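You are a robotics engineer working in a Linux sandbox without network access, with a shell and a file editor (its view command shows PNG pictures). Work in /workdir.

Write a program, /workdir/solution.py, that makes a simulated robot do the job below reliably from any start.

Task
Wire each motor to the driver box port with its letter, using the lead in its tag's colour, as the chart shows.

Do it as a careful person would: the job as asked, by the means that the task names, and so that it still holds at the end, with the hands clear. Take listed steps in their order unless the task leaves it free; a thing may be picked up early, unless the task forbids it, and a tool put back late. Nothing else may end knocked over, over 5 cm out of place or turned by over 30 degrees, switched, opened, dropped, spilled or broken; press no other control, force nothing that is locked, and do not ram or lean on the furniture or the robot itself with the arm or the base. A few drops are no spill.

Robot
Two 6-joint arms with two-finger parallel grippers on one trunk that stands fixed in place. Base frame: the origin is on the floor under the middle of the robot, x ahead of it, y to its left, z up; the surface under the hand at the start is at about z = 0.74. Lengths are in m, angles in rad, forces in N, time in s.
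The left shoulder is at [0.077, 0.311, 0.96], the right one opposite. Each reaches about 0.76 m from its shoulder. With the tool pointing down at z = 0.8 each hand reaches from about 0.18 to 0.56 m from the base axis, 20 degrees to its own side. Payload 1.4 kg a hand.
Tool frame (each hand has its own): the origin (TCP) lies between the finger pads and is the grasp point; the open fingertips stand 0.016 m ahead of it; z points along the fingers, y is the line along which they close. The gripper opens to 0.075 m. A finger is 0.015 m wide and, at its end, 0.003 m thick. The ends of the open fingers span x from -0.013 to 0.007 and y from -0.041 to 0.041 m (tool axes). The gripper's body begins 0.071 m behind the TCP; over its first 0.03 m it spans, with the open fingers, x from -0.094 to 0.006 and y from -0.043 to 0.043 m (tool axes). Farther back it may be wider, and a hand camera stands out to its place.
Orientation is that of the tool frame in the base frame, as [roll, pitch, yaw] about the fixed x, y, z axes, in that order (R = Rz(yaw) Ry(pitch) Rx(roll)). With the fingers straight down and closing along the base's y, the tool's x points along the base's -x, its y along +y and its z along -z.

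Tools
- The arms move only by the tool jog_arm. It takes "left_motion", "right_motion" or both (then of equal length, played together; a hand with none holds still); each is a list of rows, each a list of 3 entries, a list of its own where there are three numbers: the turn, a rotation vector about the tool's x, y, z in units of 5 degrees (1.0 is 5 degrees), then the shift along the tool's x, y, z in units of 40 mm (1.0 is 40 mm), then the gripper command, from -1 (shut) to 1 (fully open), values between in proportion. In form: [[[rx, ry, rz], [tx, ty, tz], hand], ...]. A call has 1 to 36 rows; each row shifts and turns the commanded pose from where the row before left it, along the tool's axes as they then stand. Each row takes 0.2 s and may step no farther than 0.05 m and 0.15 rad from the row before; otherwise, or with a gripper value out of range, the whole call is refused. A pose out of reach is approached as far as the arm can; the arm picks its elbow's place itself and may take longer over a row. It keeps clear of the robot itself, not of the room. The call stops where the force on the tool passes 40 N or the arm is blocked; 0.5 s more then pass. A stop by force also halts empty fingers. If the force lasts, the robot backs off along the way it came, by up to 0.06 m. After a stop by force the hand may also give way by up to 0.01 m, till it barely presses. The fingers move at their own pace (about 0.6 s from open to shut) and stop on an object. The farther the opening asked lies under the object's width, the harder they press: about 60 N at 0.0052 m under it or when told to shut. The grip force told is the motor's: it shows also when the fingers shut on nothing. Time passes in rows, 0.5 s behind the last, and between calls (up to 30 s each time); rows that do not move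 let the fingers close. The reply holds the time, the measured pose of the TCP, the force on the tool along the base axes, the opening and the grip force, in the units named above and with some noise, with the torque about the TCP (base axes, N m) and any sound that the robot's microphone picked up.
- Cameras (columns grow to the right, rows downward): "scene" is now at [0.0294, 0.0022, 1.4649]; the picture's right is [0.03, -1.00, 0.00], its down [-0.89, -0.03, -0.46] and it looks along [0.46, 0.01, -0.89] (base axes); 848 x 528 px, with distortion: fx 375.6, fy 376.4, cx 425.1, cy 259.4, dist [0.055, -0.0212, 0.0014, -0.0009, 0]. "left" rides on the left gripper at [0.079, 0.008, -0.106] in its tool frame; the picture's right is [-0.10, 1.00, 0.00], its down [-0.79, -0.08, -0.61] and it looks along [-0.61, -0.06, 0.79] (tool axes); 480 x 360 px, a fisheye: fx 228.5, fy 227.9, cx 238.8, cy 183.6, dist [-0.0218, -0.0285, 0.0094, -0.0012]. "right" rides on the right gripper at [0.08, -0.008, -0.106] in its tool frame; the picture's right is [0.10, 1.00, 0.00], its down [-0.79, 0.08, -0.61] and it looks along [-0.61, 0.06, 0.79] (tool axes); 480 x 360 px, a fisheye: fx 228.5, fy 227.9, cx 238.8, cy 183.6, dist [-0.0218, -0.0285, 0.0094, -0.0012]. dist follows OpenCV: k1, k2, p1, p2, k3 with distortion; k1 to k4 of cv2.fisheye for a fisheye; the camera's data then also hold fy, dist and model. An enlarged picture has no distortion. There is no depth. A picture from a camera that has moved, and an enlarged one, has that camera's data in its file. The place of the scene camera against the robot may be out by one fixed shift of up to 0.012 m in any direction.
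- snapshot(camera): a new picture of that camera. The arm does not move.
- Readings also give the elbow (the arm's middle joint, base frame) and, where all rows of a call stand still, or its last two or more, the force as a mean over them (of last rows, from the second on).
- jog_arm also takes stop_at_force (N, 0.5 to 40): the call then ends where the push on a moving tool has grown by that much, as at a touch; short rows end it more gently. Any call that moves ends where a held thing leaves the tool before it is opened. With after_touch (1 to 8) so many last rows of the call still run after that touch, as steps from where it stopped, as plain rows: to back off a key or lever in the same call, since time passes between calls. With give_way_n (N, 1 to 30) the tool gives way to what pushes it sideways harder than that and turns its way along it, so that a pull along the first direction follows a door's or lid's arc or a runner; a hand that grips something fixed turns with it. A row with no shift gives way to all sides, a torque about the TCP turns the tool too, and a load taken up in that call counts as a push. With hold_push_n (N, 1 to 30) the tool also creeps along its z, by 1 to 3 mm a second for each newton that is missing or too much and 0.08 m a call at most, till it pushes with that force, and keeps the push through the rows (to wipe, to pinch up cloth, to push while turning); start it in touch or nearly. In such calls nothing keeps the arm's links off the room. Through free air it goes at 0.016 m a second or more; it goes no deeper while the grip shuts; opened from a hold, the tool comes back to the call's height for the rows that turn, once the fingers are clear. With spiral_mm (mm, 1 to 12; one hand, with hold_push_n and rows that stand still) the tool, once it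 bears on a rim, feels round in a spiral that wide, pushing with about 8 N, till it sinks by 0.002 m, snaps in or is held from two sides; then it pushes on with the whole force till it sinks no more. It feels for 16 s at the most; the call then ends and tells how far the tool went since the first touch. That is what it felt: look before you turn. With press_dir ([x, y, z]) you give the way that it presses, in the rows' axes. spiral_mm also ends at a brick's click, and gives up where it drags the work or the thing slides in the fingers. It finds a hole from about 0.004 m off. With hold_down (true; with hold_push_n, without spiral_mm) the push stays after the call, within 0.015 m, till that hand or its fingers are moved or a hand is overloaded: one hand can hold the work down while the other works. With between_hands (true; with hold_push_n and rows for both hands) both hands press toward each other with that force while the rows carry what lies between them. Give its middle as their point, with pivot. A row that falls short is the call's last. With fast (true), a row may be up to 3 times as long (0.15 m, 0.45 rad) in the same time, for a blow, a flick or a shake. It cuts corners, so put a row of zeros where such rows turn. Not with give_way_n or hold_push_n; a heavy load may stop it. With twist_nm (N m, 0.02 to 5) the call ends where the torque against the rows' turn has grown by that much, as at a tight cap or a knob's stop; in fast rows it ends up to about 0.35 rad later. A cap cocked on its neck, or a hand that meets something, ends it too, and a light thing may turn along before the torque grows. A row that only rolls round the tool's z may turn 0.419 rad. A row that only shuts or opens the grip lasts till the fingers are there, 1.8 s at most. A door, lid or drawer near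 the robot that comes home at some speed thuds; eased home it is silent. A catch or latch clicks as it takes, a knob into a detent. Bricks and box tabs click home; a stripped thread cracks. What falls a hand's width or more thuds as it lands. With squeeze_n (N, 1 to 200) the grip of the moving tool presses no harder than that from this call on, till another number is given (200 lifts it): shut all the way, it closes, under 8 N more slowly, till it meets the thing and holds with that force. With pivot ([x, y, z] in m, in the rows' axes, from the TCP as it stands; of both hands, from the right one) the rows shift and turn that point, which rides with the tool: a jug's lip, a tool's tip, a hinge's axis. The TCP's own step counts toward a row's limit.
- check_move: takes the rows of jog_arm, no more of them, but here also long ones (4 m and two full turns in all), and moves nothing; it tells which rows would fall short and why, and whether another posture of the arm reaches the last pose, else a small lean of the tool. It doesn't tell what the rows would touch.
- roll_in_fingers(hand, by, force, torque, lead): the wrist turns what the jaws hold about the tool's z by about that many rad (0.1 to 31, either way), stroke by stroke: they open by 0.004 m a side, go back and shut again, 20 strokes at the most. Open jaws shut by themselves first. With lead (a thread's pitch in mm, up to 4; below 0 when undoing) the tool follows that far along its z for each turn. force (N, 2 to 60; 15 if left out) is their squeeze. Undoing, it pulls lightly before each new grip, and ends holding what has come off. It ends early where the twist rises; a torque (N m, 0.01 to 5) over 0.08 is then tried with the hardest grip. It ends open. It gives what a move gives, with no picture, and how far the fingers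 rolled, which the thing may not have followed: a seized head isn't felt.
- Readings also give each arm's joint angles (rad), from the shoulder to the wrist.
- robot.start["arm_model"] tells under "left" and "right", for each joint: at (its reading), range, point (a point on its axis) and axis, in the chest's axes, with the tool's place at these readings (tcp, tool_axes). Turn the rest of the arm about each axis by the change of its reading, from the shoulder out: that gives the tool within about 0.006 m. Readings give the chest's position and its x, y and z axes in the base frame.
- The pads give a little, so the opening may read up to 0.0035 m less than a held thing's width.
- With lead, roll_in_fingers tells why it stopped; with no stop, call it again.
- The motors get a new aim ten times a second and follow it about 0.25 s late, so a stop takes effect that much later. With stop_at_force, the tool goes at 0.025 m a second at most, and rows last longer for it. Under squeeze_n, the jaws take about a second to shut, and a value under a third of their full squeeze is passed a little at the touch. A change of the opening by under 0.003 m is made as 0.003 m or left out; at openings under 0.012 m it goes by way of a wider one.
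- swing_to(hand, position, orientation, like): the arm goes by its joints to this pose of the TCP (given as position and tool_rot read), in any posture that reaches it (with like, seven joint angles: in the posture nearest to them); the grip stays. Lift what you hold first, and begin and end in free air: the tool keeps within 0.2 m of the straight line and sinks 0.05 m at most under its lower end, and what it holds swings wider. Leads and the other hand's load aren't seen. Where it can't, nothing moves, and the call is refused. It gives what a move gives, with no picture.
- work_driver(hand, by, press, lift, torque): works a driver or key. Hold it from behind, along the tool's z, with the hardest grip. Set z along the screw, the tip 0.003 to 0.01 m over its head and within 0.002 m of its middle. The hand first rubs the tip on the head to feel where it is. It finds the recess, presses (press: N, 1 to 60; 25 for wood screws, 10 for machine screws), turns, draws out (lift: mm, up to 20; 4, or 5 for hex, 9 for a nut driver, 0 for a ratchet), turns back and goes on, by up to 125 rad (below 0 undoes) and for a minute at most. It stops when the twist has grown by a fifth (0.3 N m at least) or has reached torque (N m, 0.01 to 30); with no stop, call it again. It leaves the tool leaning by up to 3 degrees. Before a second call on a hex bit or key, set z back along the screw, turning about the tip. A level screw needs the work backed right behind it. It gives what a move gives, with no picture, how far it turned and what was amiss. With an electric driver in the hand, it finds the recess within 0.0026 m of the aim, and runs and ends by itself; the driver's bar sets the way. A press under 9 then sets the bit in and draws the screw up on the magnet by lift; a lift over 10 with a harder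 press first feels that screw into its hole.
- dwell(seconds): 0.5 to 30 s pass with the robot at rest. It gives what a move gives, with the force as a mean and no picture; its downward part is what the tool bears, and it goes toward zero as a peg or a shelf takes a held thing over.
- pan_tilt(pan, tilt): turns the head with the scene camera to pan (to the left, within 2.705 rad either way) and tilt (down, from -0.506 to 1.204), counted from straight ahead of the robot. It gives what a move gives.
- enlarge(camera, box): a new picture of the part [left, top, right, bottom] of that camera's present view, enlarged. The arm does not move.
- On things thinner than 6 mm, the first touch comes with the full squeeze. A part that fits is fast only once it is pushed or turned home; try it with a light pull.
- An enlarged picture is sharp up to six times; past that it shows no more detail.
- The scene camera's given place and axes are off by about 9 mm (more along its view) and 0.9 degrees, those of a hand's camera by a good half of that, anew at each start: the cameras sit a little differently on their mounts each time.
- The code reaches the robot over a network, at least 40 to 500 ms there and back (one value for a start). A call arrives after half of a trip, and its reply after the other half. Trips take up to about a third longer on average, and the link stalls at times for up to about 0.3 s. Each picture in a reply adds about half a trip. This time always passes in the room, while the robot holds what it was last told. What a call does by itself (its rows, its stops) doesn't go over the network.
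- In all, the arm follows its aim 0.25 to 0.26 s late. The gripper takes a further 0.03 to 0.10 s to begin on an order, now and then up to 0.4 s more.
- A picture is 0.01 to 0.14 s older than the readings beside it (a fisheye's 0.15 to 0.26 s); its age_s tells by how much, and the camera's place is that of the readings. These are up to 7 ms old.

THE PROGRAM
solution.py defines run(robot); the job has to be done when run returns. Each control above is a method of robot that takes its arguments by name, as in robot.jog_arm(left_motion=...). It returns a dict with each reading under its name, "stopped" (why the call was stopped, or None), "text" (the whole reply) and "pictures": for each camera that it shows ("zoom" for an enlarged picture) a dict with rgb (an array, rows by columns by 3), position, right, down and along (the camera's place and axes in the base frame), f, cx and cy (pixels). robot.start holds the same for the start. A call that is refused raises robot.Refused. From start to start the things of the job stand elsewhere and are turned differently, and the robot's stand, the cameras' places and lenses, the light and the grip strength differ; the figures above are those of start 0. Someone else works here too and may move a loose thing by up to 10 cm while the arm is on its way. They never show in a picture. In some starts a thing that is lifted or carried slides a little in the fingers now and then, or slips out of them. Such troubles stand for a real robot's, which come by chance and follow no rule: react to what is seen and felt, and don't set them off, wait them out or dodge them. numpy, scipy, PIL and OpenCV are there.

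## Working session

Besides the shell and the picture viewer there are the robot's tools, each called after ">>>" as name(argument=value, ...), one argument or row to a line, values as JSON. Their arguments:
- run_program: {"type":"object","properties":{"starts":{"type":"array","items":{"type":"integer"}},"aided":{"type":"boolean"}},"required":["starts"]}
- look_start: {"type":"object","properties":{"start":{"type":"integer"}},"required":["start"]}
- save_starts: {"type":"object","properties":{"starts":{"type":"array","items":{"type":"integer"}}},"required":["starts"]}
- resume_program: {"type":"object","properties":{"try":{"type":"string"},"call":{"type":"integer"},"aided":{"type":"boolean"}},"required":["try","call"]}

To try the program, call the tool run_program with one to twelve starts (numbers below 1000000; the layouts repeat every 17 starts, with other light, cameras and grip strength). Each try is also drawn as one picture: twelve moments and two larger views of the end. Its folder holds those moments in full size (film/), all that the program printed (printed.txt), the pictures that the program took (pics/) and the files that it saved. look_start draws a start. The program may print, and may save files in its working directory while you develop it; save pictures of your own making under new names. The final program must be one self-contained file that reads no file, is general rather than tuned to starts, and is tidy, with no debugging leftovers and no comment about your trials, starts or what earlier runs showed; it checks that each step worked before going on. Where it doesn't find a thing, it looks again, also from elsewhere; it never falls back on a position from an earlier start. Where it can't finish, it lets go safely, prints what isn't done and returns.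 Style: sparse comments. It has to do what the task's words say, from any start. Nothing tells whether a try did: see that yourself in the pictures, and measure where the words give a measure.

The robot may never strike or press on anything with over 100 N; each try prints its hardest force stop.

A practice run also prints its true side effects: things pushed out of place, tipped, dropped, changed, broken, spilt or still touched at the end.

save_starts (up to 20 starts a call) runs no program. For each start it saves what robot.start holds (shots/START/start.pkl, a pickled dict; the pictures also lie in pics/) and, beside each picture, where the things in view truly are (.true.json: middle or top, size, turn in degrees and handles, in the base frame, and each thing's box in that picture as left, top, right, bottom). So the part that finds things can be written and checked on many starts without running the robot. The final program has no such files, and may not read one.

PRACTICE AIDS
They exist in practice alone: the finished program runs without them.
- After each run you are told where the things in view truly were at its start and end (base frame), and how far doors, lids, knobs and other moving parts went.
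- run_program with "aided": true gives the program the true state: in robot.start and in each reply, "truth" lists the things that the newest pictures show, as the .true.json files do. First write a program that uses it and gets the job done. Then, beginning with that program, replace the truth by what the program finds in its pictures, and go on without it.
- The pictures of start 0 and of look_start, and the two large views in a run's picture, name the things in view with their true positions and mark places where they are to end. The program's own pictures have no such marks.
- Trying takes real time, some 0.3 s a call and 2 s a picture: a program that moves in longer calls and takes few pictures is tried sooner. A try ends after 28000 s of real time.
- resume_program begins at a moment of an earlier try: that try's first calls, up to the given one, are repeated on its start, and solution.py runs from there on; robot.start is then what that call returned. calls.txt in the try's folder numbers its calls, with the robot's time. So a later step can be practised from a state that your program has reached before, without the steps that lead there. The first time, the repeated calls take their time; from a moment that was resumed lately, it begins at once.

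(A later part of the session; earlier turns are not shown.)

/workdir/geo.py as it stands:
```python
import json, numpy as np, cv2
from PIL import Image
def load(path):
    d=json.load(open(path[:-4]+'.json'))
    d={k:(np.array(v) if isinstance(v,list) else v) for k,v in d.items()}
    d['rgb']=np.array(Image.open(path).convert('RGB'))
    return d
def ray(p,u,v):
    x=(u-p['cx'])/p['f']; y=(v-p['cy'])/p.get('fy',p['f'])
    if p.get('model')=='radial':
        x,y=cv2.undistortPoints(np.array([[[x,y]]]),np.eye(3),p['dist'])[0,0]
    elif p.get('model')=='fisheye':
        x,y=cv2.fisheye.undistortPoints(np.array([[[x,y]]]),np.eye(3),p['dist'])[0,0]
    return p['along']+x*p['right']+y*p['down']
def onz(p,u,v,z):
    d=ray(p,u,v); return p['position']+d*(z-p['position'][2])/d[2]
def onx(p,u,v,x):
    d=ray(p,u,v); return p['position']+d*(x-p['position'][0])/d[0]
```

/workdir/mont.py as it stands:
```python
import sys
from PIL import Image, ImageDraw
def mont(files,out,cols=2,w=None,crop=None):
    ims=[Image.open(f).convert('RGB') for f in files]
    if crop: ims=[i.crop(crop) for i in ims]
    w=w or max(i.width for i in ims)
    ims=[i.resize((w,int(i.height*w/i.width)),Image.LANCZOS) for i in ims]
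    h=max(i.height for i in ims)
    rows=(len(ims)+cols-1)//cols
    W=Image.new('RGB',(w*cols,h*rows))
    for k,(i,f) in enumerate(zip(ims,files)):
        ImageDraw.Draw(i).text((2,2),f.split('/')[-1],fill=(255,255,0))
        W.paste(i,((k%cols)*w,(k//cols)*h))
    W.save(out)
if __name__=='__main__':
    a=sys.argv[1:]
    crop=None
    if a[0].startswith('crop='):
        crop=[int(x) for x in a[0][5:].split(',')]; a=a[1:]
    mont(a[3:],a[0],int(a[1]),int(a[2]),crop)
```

View /workdir/tmp/a.png

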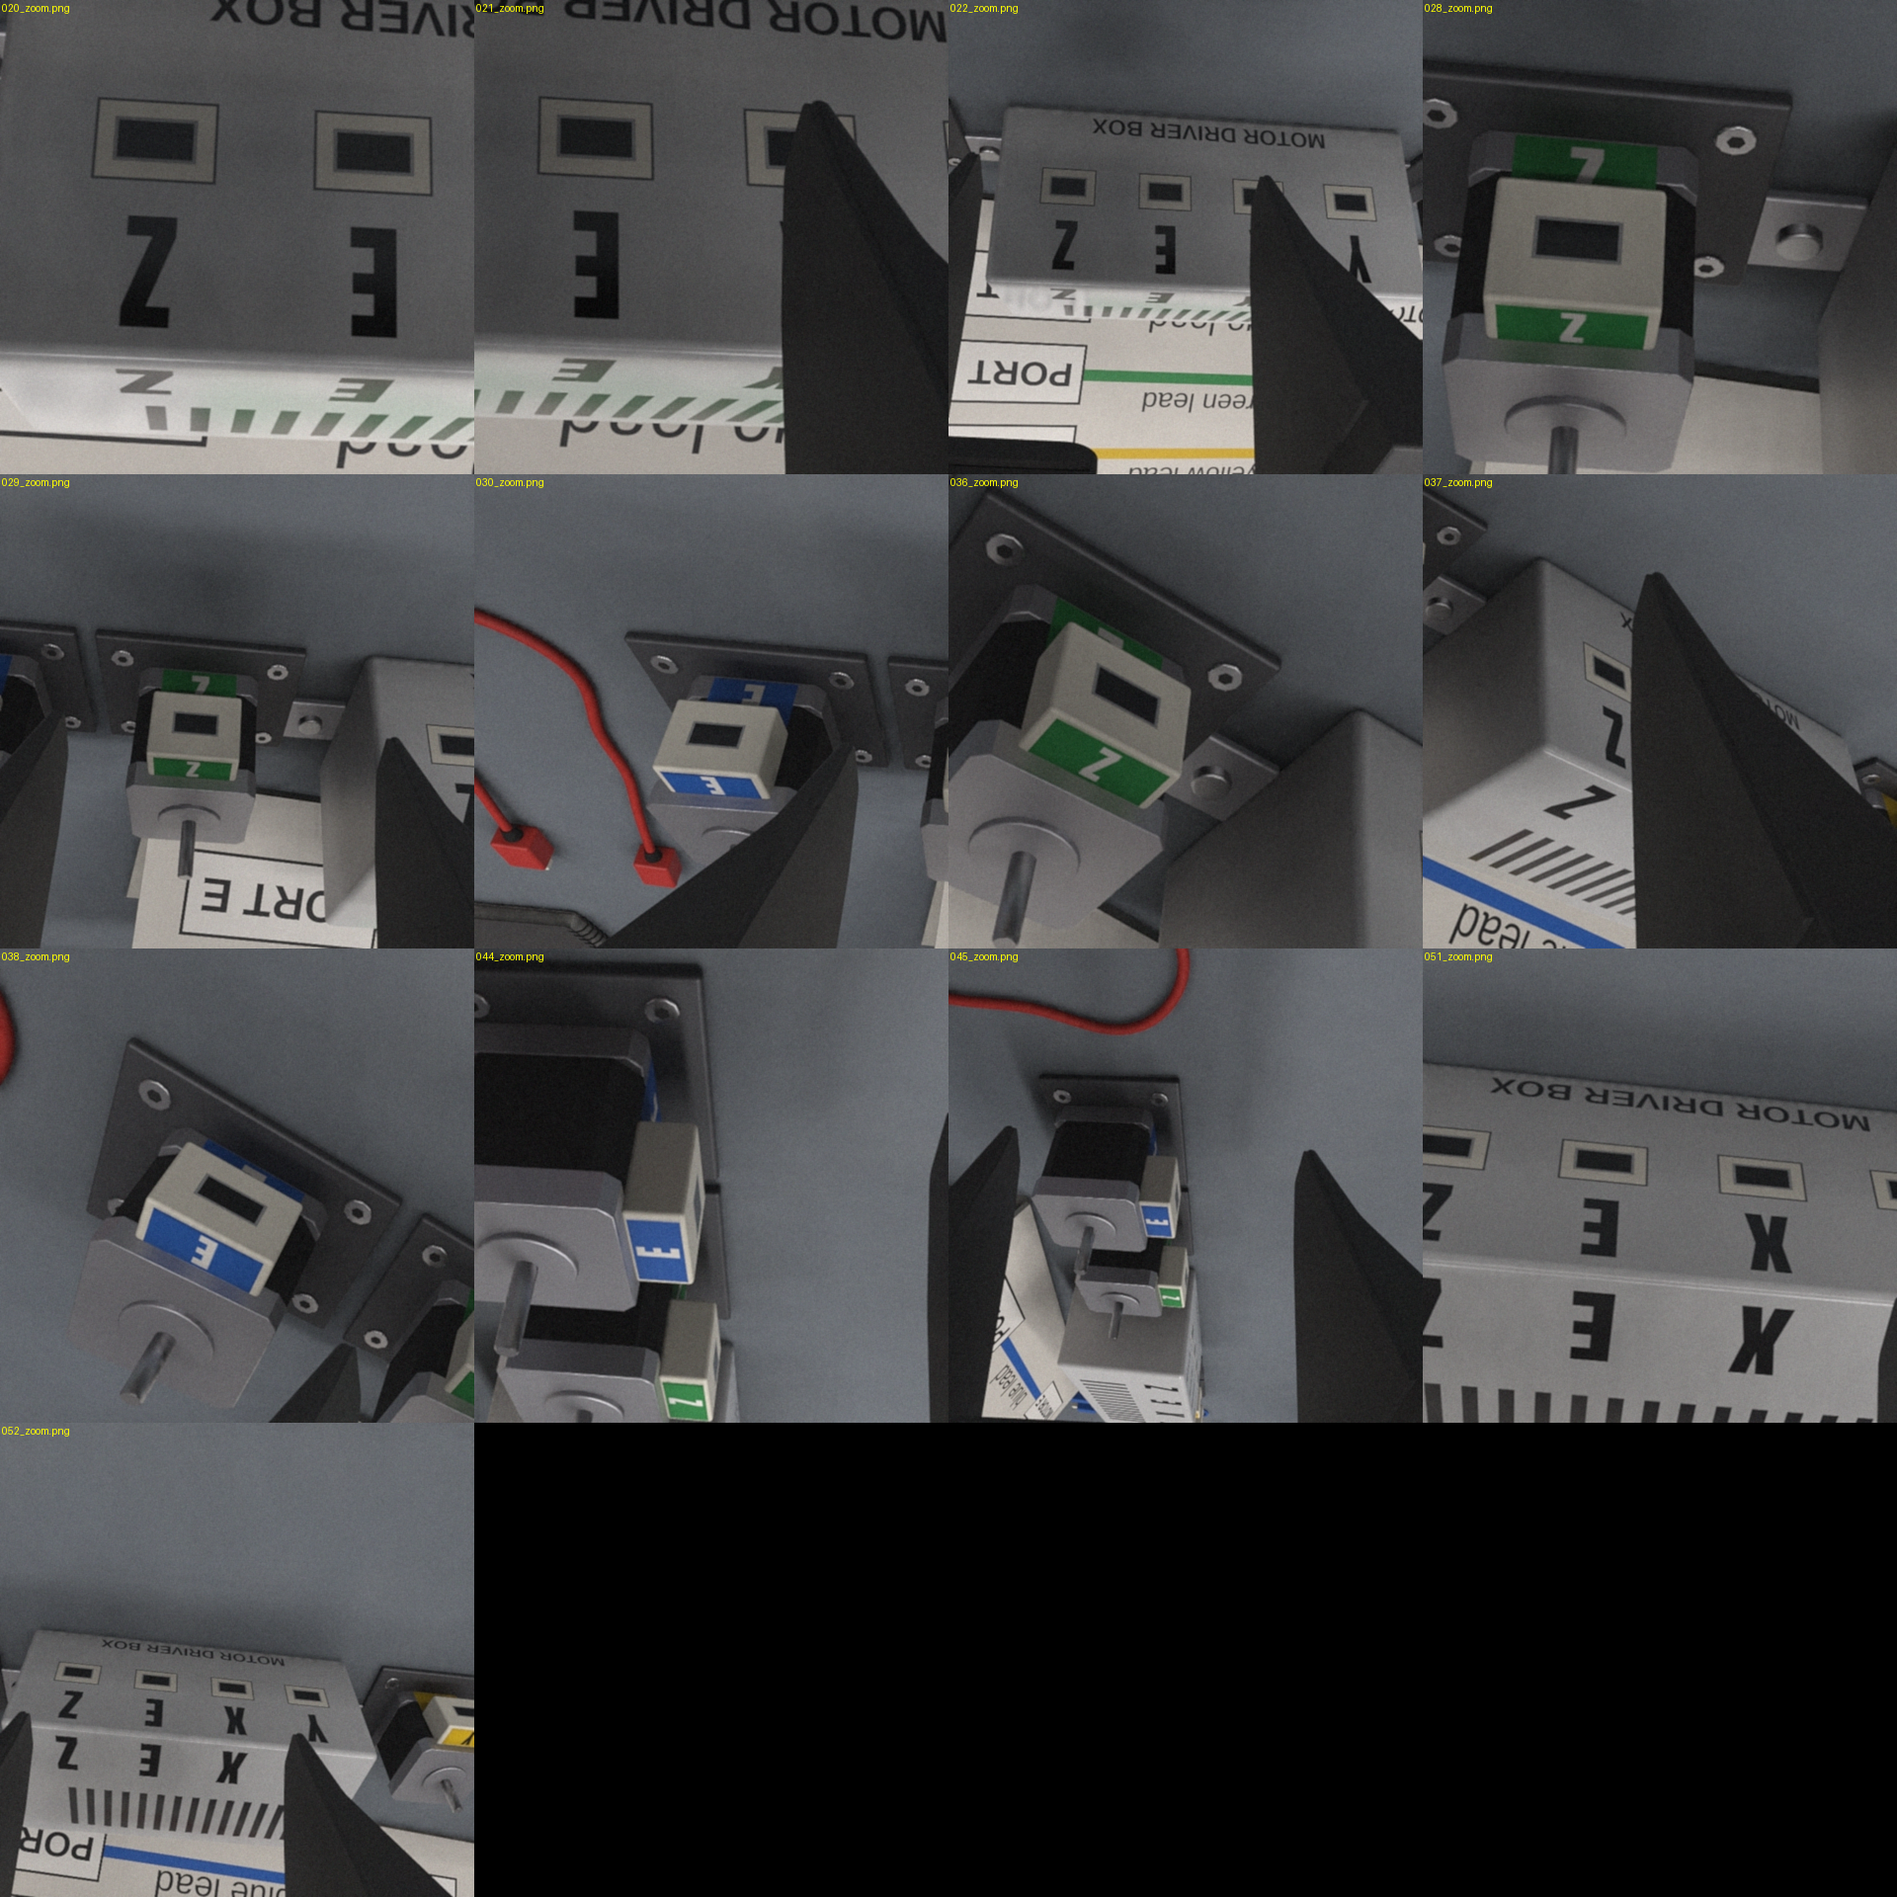

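```bash
cd /workdir; python3 - <<'EOF'
from geo import *
np.set_printoptions(precision=4,suppress=True)
P=np.array([0.4,-0.0505,1.0015]); R=np.array([[-0.7973,-0.6012,0.0542],[0.0013,0.0881,0.9961],[-0.6036,0.7943,-0.0694]])
def on(p,u,v,y):
    d=ray(p,u,v); o=R.T@(p['position']-P); d=R.T@d
    return o+d*(y-o[1])/d[1]
s=848/800
p=load('runs/004_start7/pics/006_zoom.png')
for u,v in ((1088,305),(1097,316),(1088,255),(1094,243),(1200,150),(1300,70),(1385,0),(1535,343)): print('f',on(p,(u-800)*s,v*s,0.01))
p=load('runs/004_start7/pics/005_zoom.png')
for u,v in ((266,268),(266,246),(385,140),(410,75),(430,68),(428,280),(465,68),(490,100),(532,466),(497,432),(561,438),(528,402),(545,236),(610,20),(770,10),(700,125),(640,350),(530,76)): print('g',on(p,u*s,v*s,0.0))
EOF
d=runs/005_start7/pics; python3 mont.py tmp/a.png 4 480 $d/057_zoom.png $d/060_zoom.png $d/063_zoom.png $d/067_zoom.png $d/056_right.png $d/059_right.png $d/062_right.png $d/066_right.png
```

```text
f [0.0112 0.01   0.0233]
f [0.0133 0.01   0.0215]
f [0.0014 0.01   0.0236]
f [-0.001   0.01    0.0225]
f [-0.0197  0.01    0.0022]
f [-0.0357  0.01   -0.0168]
f [-0.0496  0.01   -0.0328]
f [ 0.0163  0.01   -0.0633]
g [0.0123 0.     0.0238]
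g [0.0003 0.     0.0241]
g [-0.0582  0.     -0.0383]
g [-0.0931  0.     -0.0506]
g [-0.0969  0.     -0.061 ]
g [ 0.0164  0.     -0.0632]
g [-0.0971  0.     -0.0793]
g [-0.0802  0.     -0.0928]
g [ 0.1141  0.     -0.1205]
g [ 0.0967  0.     -0.1017]
g [ 0.0985  0.     -0.135 ]
g [ 0.08    0.     -0.1174]
g [-0.0086  0.     -0.1235]
g [-0.1227  0.     -0.1532]
g [-0.1281  0.     -0.2331]
g [-0.0683  0.     -0.2004]
g [ 0.0503  0.     -0.174 ]
g [-0.0931  0.     -0.1132]
```

View /workdir/tmp/a.png

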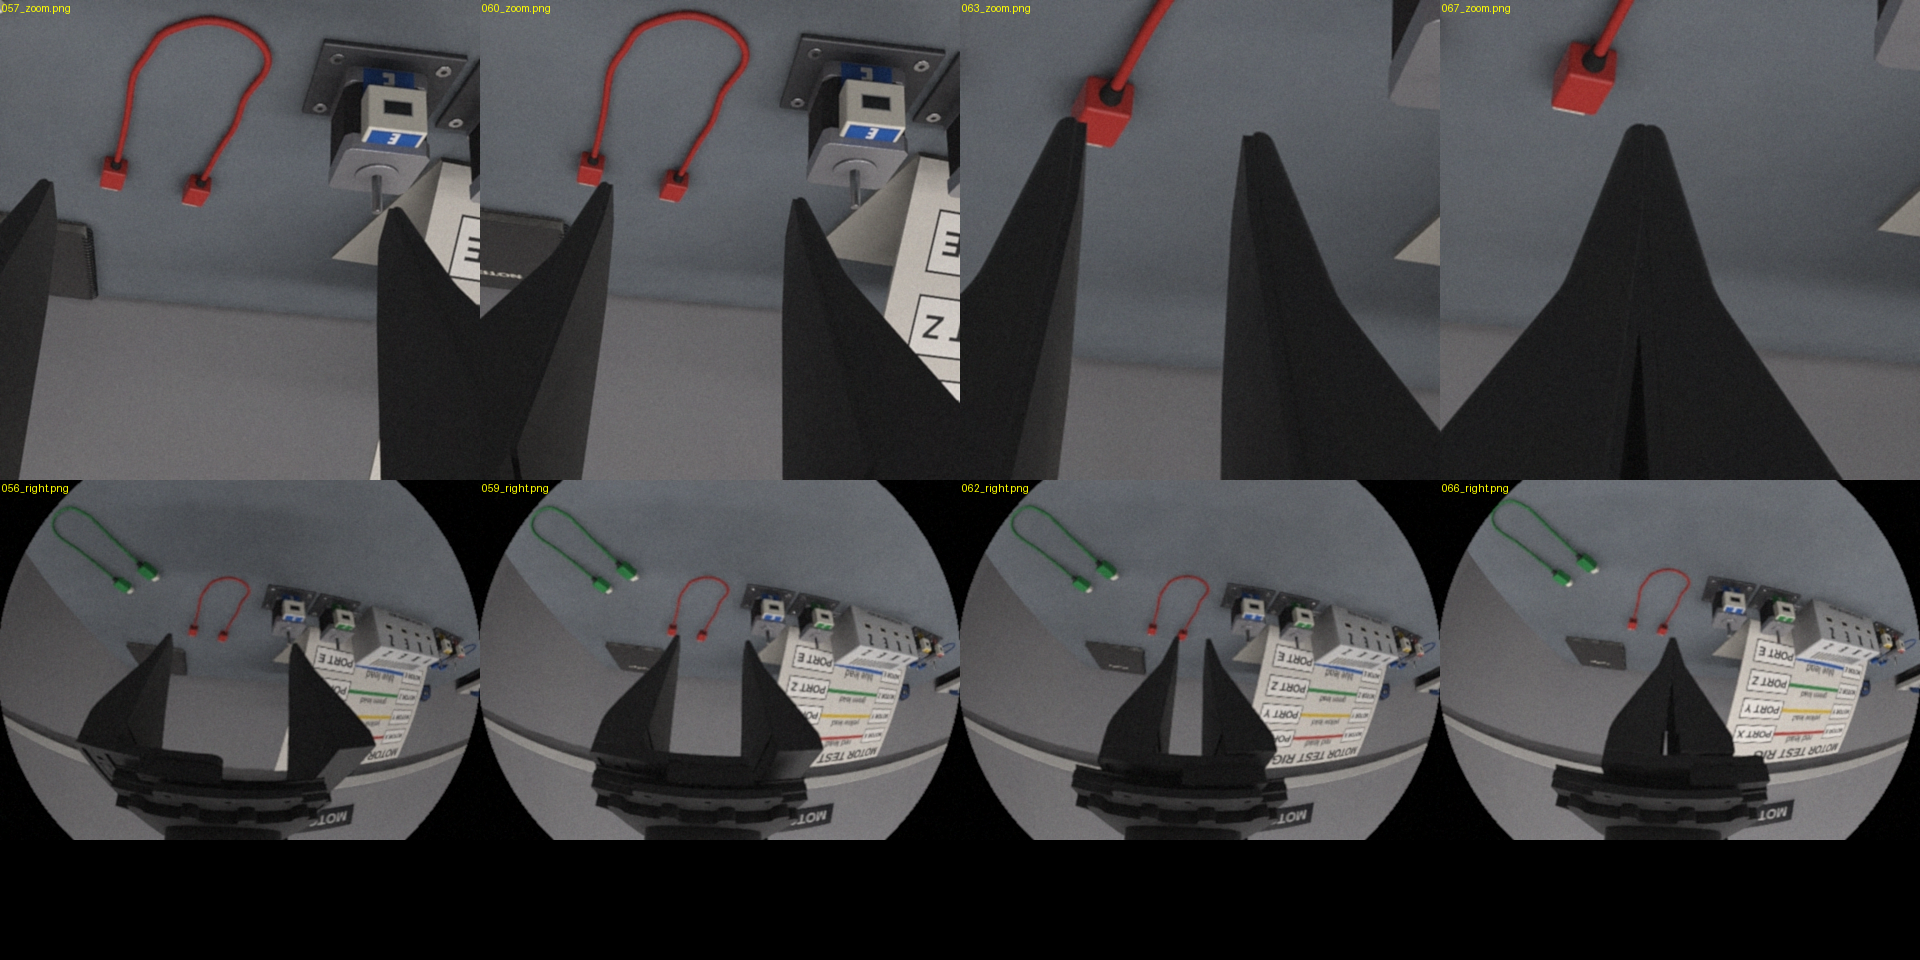

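```bash
cd /workdir; cat > exp/click.py <<'EOF'
import sys; sys.path.insert(0,'/workdir')
from geo import *
from scipy.optimize import least_squares
from scipy.spatial.transform import Rotation as Rot
import pickle
np.set_printoptions(precision=2,suppress=True)
par=dict(hw=88,H=76,pz=36,bw=11,bh=7.5,m1=148,m2=230,mx=0,mz=36,kw=14.5,k0=23,k1=47,kd=13,pw=38,px=-2,pt=4,sy=28,sx=8,sx2=58,tw=12.5,t0=1,t1=12,pd=68)
order='020 021 022 028 029 030 036 037 038 044 045 051 052'.split()
grp=dict(zip(order,'AAABBBCCCDDEE'))
C=[]
def c(n,u,v,e):
    k=order.index(n); C.append((grp[n],f'runs/005_start7/pics/{n}_zoom.png',u-(k%4)*480,v-(k//4)*480,e))
c('020',157,143,'0,-60,pz');c('020',378,155,'0,-20,pz');c('020',99,99,'0,-60-bw,pz-bh');c('020',221,106,'0,-60+bw,pz-bh');c('020',93,179,'0,-60-bw,pz+bh');c('020',218,185,'0,-60+bw,pz+bh')
c('020',319,113,'0,-20-bw,pz-bh');c('020',437,198,'0,-20+bw,pz+bh')
c('022',1081,189,'0,-60,pz');c('022',1179,194,'0,-20,pz');c('022',1366,205,'0,60,pz');c('022',1017,108,'0,-hw,0');c('022',1415,132,'0,hw,0');c('022',999,285,'0,-hw,H')
c('028',1597,243,'mx,-m1,mz');c('028',1516,181,'mx,-m1-kw,k0');c('028',1687,192,'mx,-m1+kw,k0');c('028',1502,307,'mx,-m1-kw,k1');c('028',1683,318,'mx,-m1+kw,k1')
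c('028',1513,310,'t0,-m1-tw,k1');c('028',1669,320,'t0,-m1+tw,k1');c('028',1515,345,'t1,-m1-tw,k1');c('028',1664,353,'t1,-m1+tw,k1')
c('028',1757,142,'sx,-m1+sy,pt');c('028',1456,116,'sx,-m1-sy,pt');c('028',1728,270,'sx2,-m1+sy,pt');c('028',1813,95,'px,-m1+pw,0');c('028',1814,108,'px,-m1+pw,pt')
c('029',97,637,'px,-m1-pw,0');c('029',78,635,'px,-m2+pw,0');c('029',53,660,'sx,-m2+sy,pt');c('029',374,665,'0,-hw,0');c('029',325,787,'0,-hw,H');c('029',198,733,'mx,-m1,mz')
c('030',724,743,'mx,-m2,mz');c('030',635,640,'px,-m2-pw,0');c('030',671,672,'sx,-m2-sy,pt');c('030',851,689,'sx,-m2+sy,pt');c('030',873,766,'sx2,-m2+sy,pt');c('030',901,775,'pd,-m2+pw,pt')
c('036',1141,704,'mx,-m1,mz');c('036',1240,685,'sx,-m1+sy,pt');c('036',1017,556,'sx,-m1-sy,pt');c('036',1296,668,'px,-m1+pw,0');c('036',1376,717,'0,-hw,0');c('036',1083,630,'mx,-m1-kw,k0');c('036',1205,698,'mx,-m1+kw,k0');c('036',1058,719,'mx,-m1-kw,k1');c('036',1198,786,'mx,-m1+kw,k1')
c('037',1562,566,'0,-hw,0');c('037',1566,760,'0,-hw,H');c('037',1629,684,'0,-60,pz')
c('038',234,1214,'mx,-m2,mz');c('038',156,1108,'sx,-m2-sy,pt');c('038',362,1226,'sx,-m2+sy,pt');c('038',309,1319,'sx2,-m2+sy,pt');c('038',133,1051,'px,-m2-pw,0');c('038',88,1226,'pd,-m2-pw,pt');c('038',380,1355,'sx2,-m1-sy,pt');c('038',138,1251,'kd,-m2-kw,k1');c('038',263,1312,'kd,-m2+kw,k1')
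c('044',670,1022,'sx,-m2-sy,pt');c('044',710,978,'px,-m2-pw,0');c('044',703,1299,'mx,-m2+kw,k1');c('044',645,1298,'kd,-m2+kw,k1');c('044',699,1229,'mx,-m2-kw,k1');c('044',630,1228,'kd,-m2-kw,k1');c('044',705,1137,'mx,-m2-kw,k0');c('044',722,1393,'mx,-m1-kw,k1')
c('045',1075,1109,'sx2,-m2-sy,pt');c('045',1173,1112,'sx,-m2-sy,pt');c('045',1052,1091,'pd,-m2-pw,pt')
c('051',1623,1176,'0,-20,pz');c('051',1783,1191,'0,20,pz');c('052',79,1693,'0,-60,pz');c('052',311,1716,'0,60,pz');c('052',37,1650,'0,-hw,0');c('052',345,1680,'0,hw,0');c('052',381,1779,'0,hw,H')
s=848/700
def sc(n,u,v,e): C.append(('S',f'runs/002_start7/pics/{n}_zoom.png',u*s,v*s,e))
for u,v,e in ((890,325,'0,60,pz'),(990,327,'0,20,pz'),(1091,329,'0,-20,pz'),(1191,332,'0,-60,pz'),(826,373,'0,hw,0'),(1257,381,'0,-hw,0'),(812,263,'0,hw,H'),(1273,272,'0,-hw,H')): sc('002',u-700,v,e)
for u,v,e in ((192,317,'mx,m2,mz'),(400,320,'mx,m1,mz'),(123,361,'px,m2+pw,0'),(147,338,'sx,m2+sy,pt'),(284,342,'sx,m2-sy,pt'),(300,255,'sx2,m2-sy,pt'),(492,259,'sx2,m1-sy,pt'),(345,343,'sx,m1+sy,pt')): sc('001',u,v,e)
for u,v,e in ((281,773,'mx,-m1,mz'),(489,778,'mx,-m2,mz'),(537,804,'sx,-m2-sy,pt'),(192,709,'sx2,-m1+sy,pt'),(560,828,'px,-m2-pw,0')): sc('003',u,v-435,e)
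pics={f:load(f) for f in set(x[1] for x in C)}
G='ABCDES'; names=list(par)
def res(x):
    p=dict(zip(names,x[36:])); out=[]
    for g,f,u,v,e in C:
        k=G.index(g); P=Rot.from_rotvec(x[6*k+3:6*k+6]/100).apply(np.array(eval(e,{},p),float))/1000+x[6*k:6*k+3]/1000+[0.505,0,0.74]
        q=pics[f]; d=P-q['position']; z=d@q['along']
        out+=[q['f']*(d@q['right'])/z+q['cx']-u,q['f']*(d@q['down'])/z+q['cy']-v]
    return np.array(out)
r=least_squares(res,np.r_[np.zeros(36),list(par.values())],loss='soft_l1')
print({n:round(float(v),1) for n,v in zip(names,r.x[36:])}); print(np.abs(r.fun).mean(),np.abs(r.fun).max())
for k,g in enumerate(G): print(g,r.x[6*k:6*k+3],np.degrees(r.x[6*k+3:6*k+6]/100))
pickle.dump({g:(Rot.from_rotvec(r.x[6*k+3:6*k+6]/100).as_matrix(),r.x[6*k:6*k+3]/1000+[0.505,0,0.74]) for k,g in enumerate(G)},open('tmp/poses.pkl','wb'))
EOF
python3 exp/click.py
python3 - <<'EOF'
import pickle,numpy as np
from scipy.spatial.transform import Rotation as Rot
np.set_printoptions(precision=4,suppress=True)
for s in (0,3,7,11):
    d=pickle.load(open(f'/workdir/shots/{s}/start.pkl','rb'))
    for h in ('left','right'):
        R=Rot.from_euler('xyz',d[h+'_tool_rot']).as_matrix(); p=d['pictures'][h]
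        print(s,h,R.T@(p['position']-d[h+'_position']),R.T@p['along'],R.T@p['right'],p['cx'],p['cy'],p['dist'])
EOF
```

```text
{'hw': 88.4, 'H': 77.4, 'pz': 36.3, 'bw': 11.0, 'bh': 7.8, 'm1': 149.5, 'm2': 231.6, 'mx': -0.6, 'mz': 36.4, 'kw': 14.6, 'k0': 25.1, 'k1': 49.7, 'kd': 12.4, 'pw': 37.4, 'px': -0.4, 'pt': 3.9, 'sy': 28.4, 'sx': 9.0, 'sx2': 53.3, 'tw': 12.7, 't0': 0.9, 't1': 12.2, 'pd': 60.7}
1.8918238032769283 76.22267809820045
A [ 11.27 -13.35 -15.57] [-1.79  2.5  -0.82]
B [  6.76  -5.31 -14.51] [-0.78  3.94 -0.62]
C [  6.02  -2.05 -13.5 ] [-0.36  3.77 -0.74]
D [ 0.68 18.04 -6.57] [0.18 4.62 0.24]
E [  7.13 -14.84 -12.86] [ 0.75 -2.64 -0.1 ]
S [ 11.29   9.37 -15.11] [0.31 0.24 0.21]
0 left [ 0.0798  0.0073 -0.1064] [-0.6096 -0.06    0.7904] [-0.0989  0.9952 -0.0007] 238.8 183.6 [-0.0218 -0.0285  0.0094 -0.0012]
0 right [ 0.0805 -0.009  -0.1063] [-0.61    0.0597  0.7902] [ 0.0968  0.9953 -0.0002] 238.8 183.6 [-0.0218 -0.0285  0.0094 -0.0012]
3 left [ 0.0803  0.0085 -0.1062] [-0.61   -0.0609  0.7902] [-0.0975  0.9952  0.0013] 238.8 183.6 [-0.0218 -0.0285  0.0094 -0.0012]
3 right [ 0.0809 -0.0063 -0.1065] [-0.61    0.0594  0.7902] [ 0.0967  0.9953 -0.0002] 238.8 183.6 [-0.0218 -0.0285  0.0094 -0.0012]
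7 left [ 0.0804  0.0072 -0.1065] [-0.6079 -0.0597  0.7918] [-0.0968  0.9954  0.0006] 238.8 183.6 [-0.0218 -0.0285  0.0094 -0.0012]
7 right [ 0.0817 -0.0084 -0.1062] [-0.6088  0.0592  0.7912] [0.0983 0.9952 0.0012] 238.8 183.6 [-0.0218 -0.0285  0.0094 -0.0012]
11 left [ 0.0788  0.0073 -0.1064] [-0.611  -0.0584  0.7895] [-0.0961  0.9953 -0.0008] 238.8 183.6 [-0.0218 -0.0285  0.0094 -0.0012]
11 right [ 0.0778 -0.0094 -0.1065] [-0.6104  0.0611  0.7898] [ 0.0987  0.9952 -0.0007] 238.8 183.6 [-0.0218 -0.0285  0.0094 -0.0012]
```

```bash
cd /workdir; cat > exp/rect.py <<'EOF'
import sys; sys.path.insert(0,'/workdir')
from geo import *
import pickle
poses=pickle.load(open('tmp/poses.pkl','rb'))
def rect(f,g,fn,us,vs):
    p=load(f); R,t=poses[g]
    U,V=np.meshgrid(us,vs); P=np.stack(fn(U,V),-1)/1000@R.T+t-p['position']
    z=P@p['along']; u=p['f']*(P@p['right'])/z+p['cx']; v=p['f']*(P@p['down'])/z+p['cy']
    im=cv2.remap(p['rgb'],u.astype('f4'),v.astype('f4'),cv2.INTER_CUBIC)
    im=np.clip(im*1.6,0,255).astype('u1')
    for i,x in enumerate(us):
        if abs(x/10-round(x/10))<1e-6: im[::4,i]=(255,255,0); cv2.putText(im,'%d'%round(x),(i+2,12),0,0.4,(255,0,0))
    for i,x in enumerate(vs):
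        if abs(x/10-round(x/10))<1e-6: im[i,::4]=(255,255,0); cv2.putText(im,'%d'%round(x),(2,i-2),0,0.4,(255,0,0))
    return im
d='runs/005_start7/pics/'
a=rect(d+'022_zoom.png','A',lambda u,v:(0*u,u,v),np.arange(900,-900,-1.25)/10,np.arange(800,-20,-1.25)/10)
b=rect('runs/002_start7/pics/002_zoom.png','S',lambda u,v:(v,u,0*u+77),np.arange(900,-900,-1.25)/10,np.arange(800,-20,-1.25)/10)
Image.fromarray(np.vstack([a,b])).save('tmp/a.png')
EOF
python3 exp/rect.py
```

```text
(no output)
```

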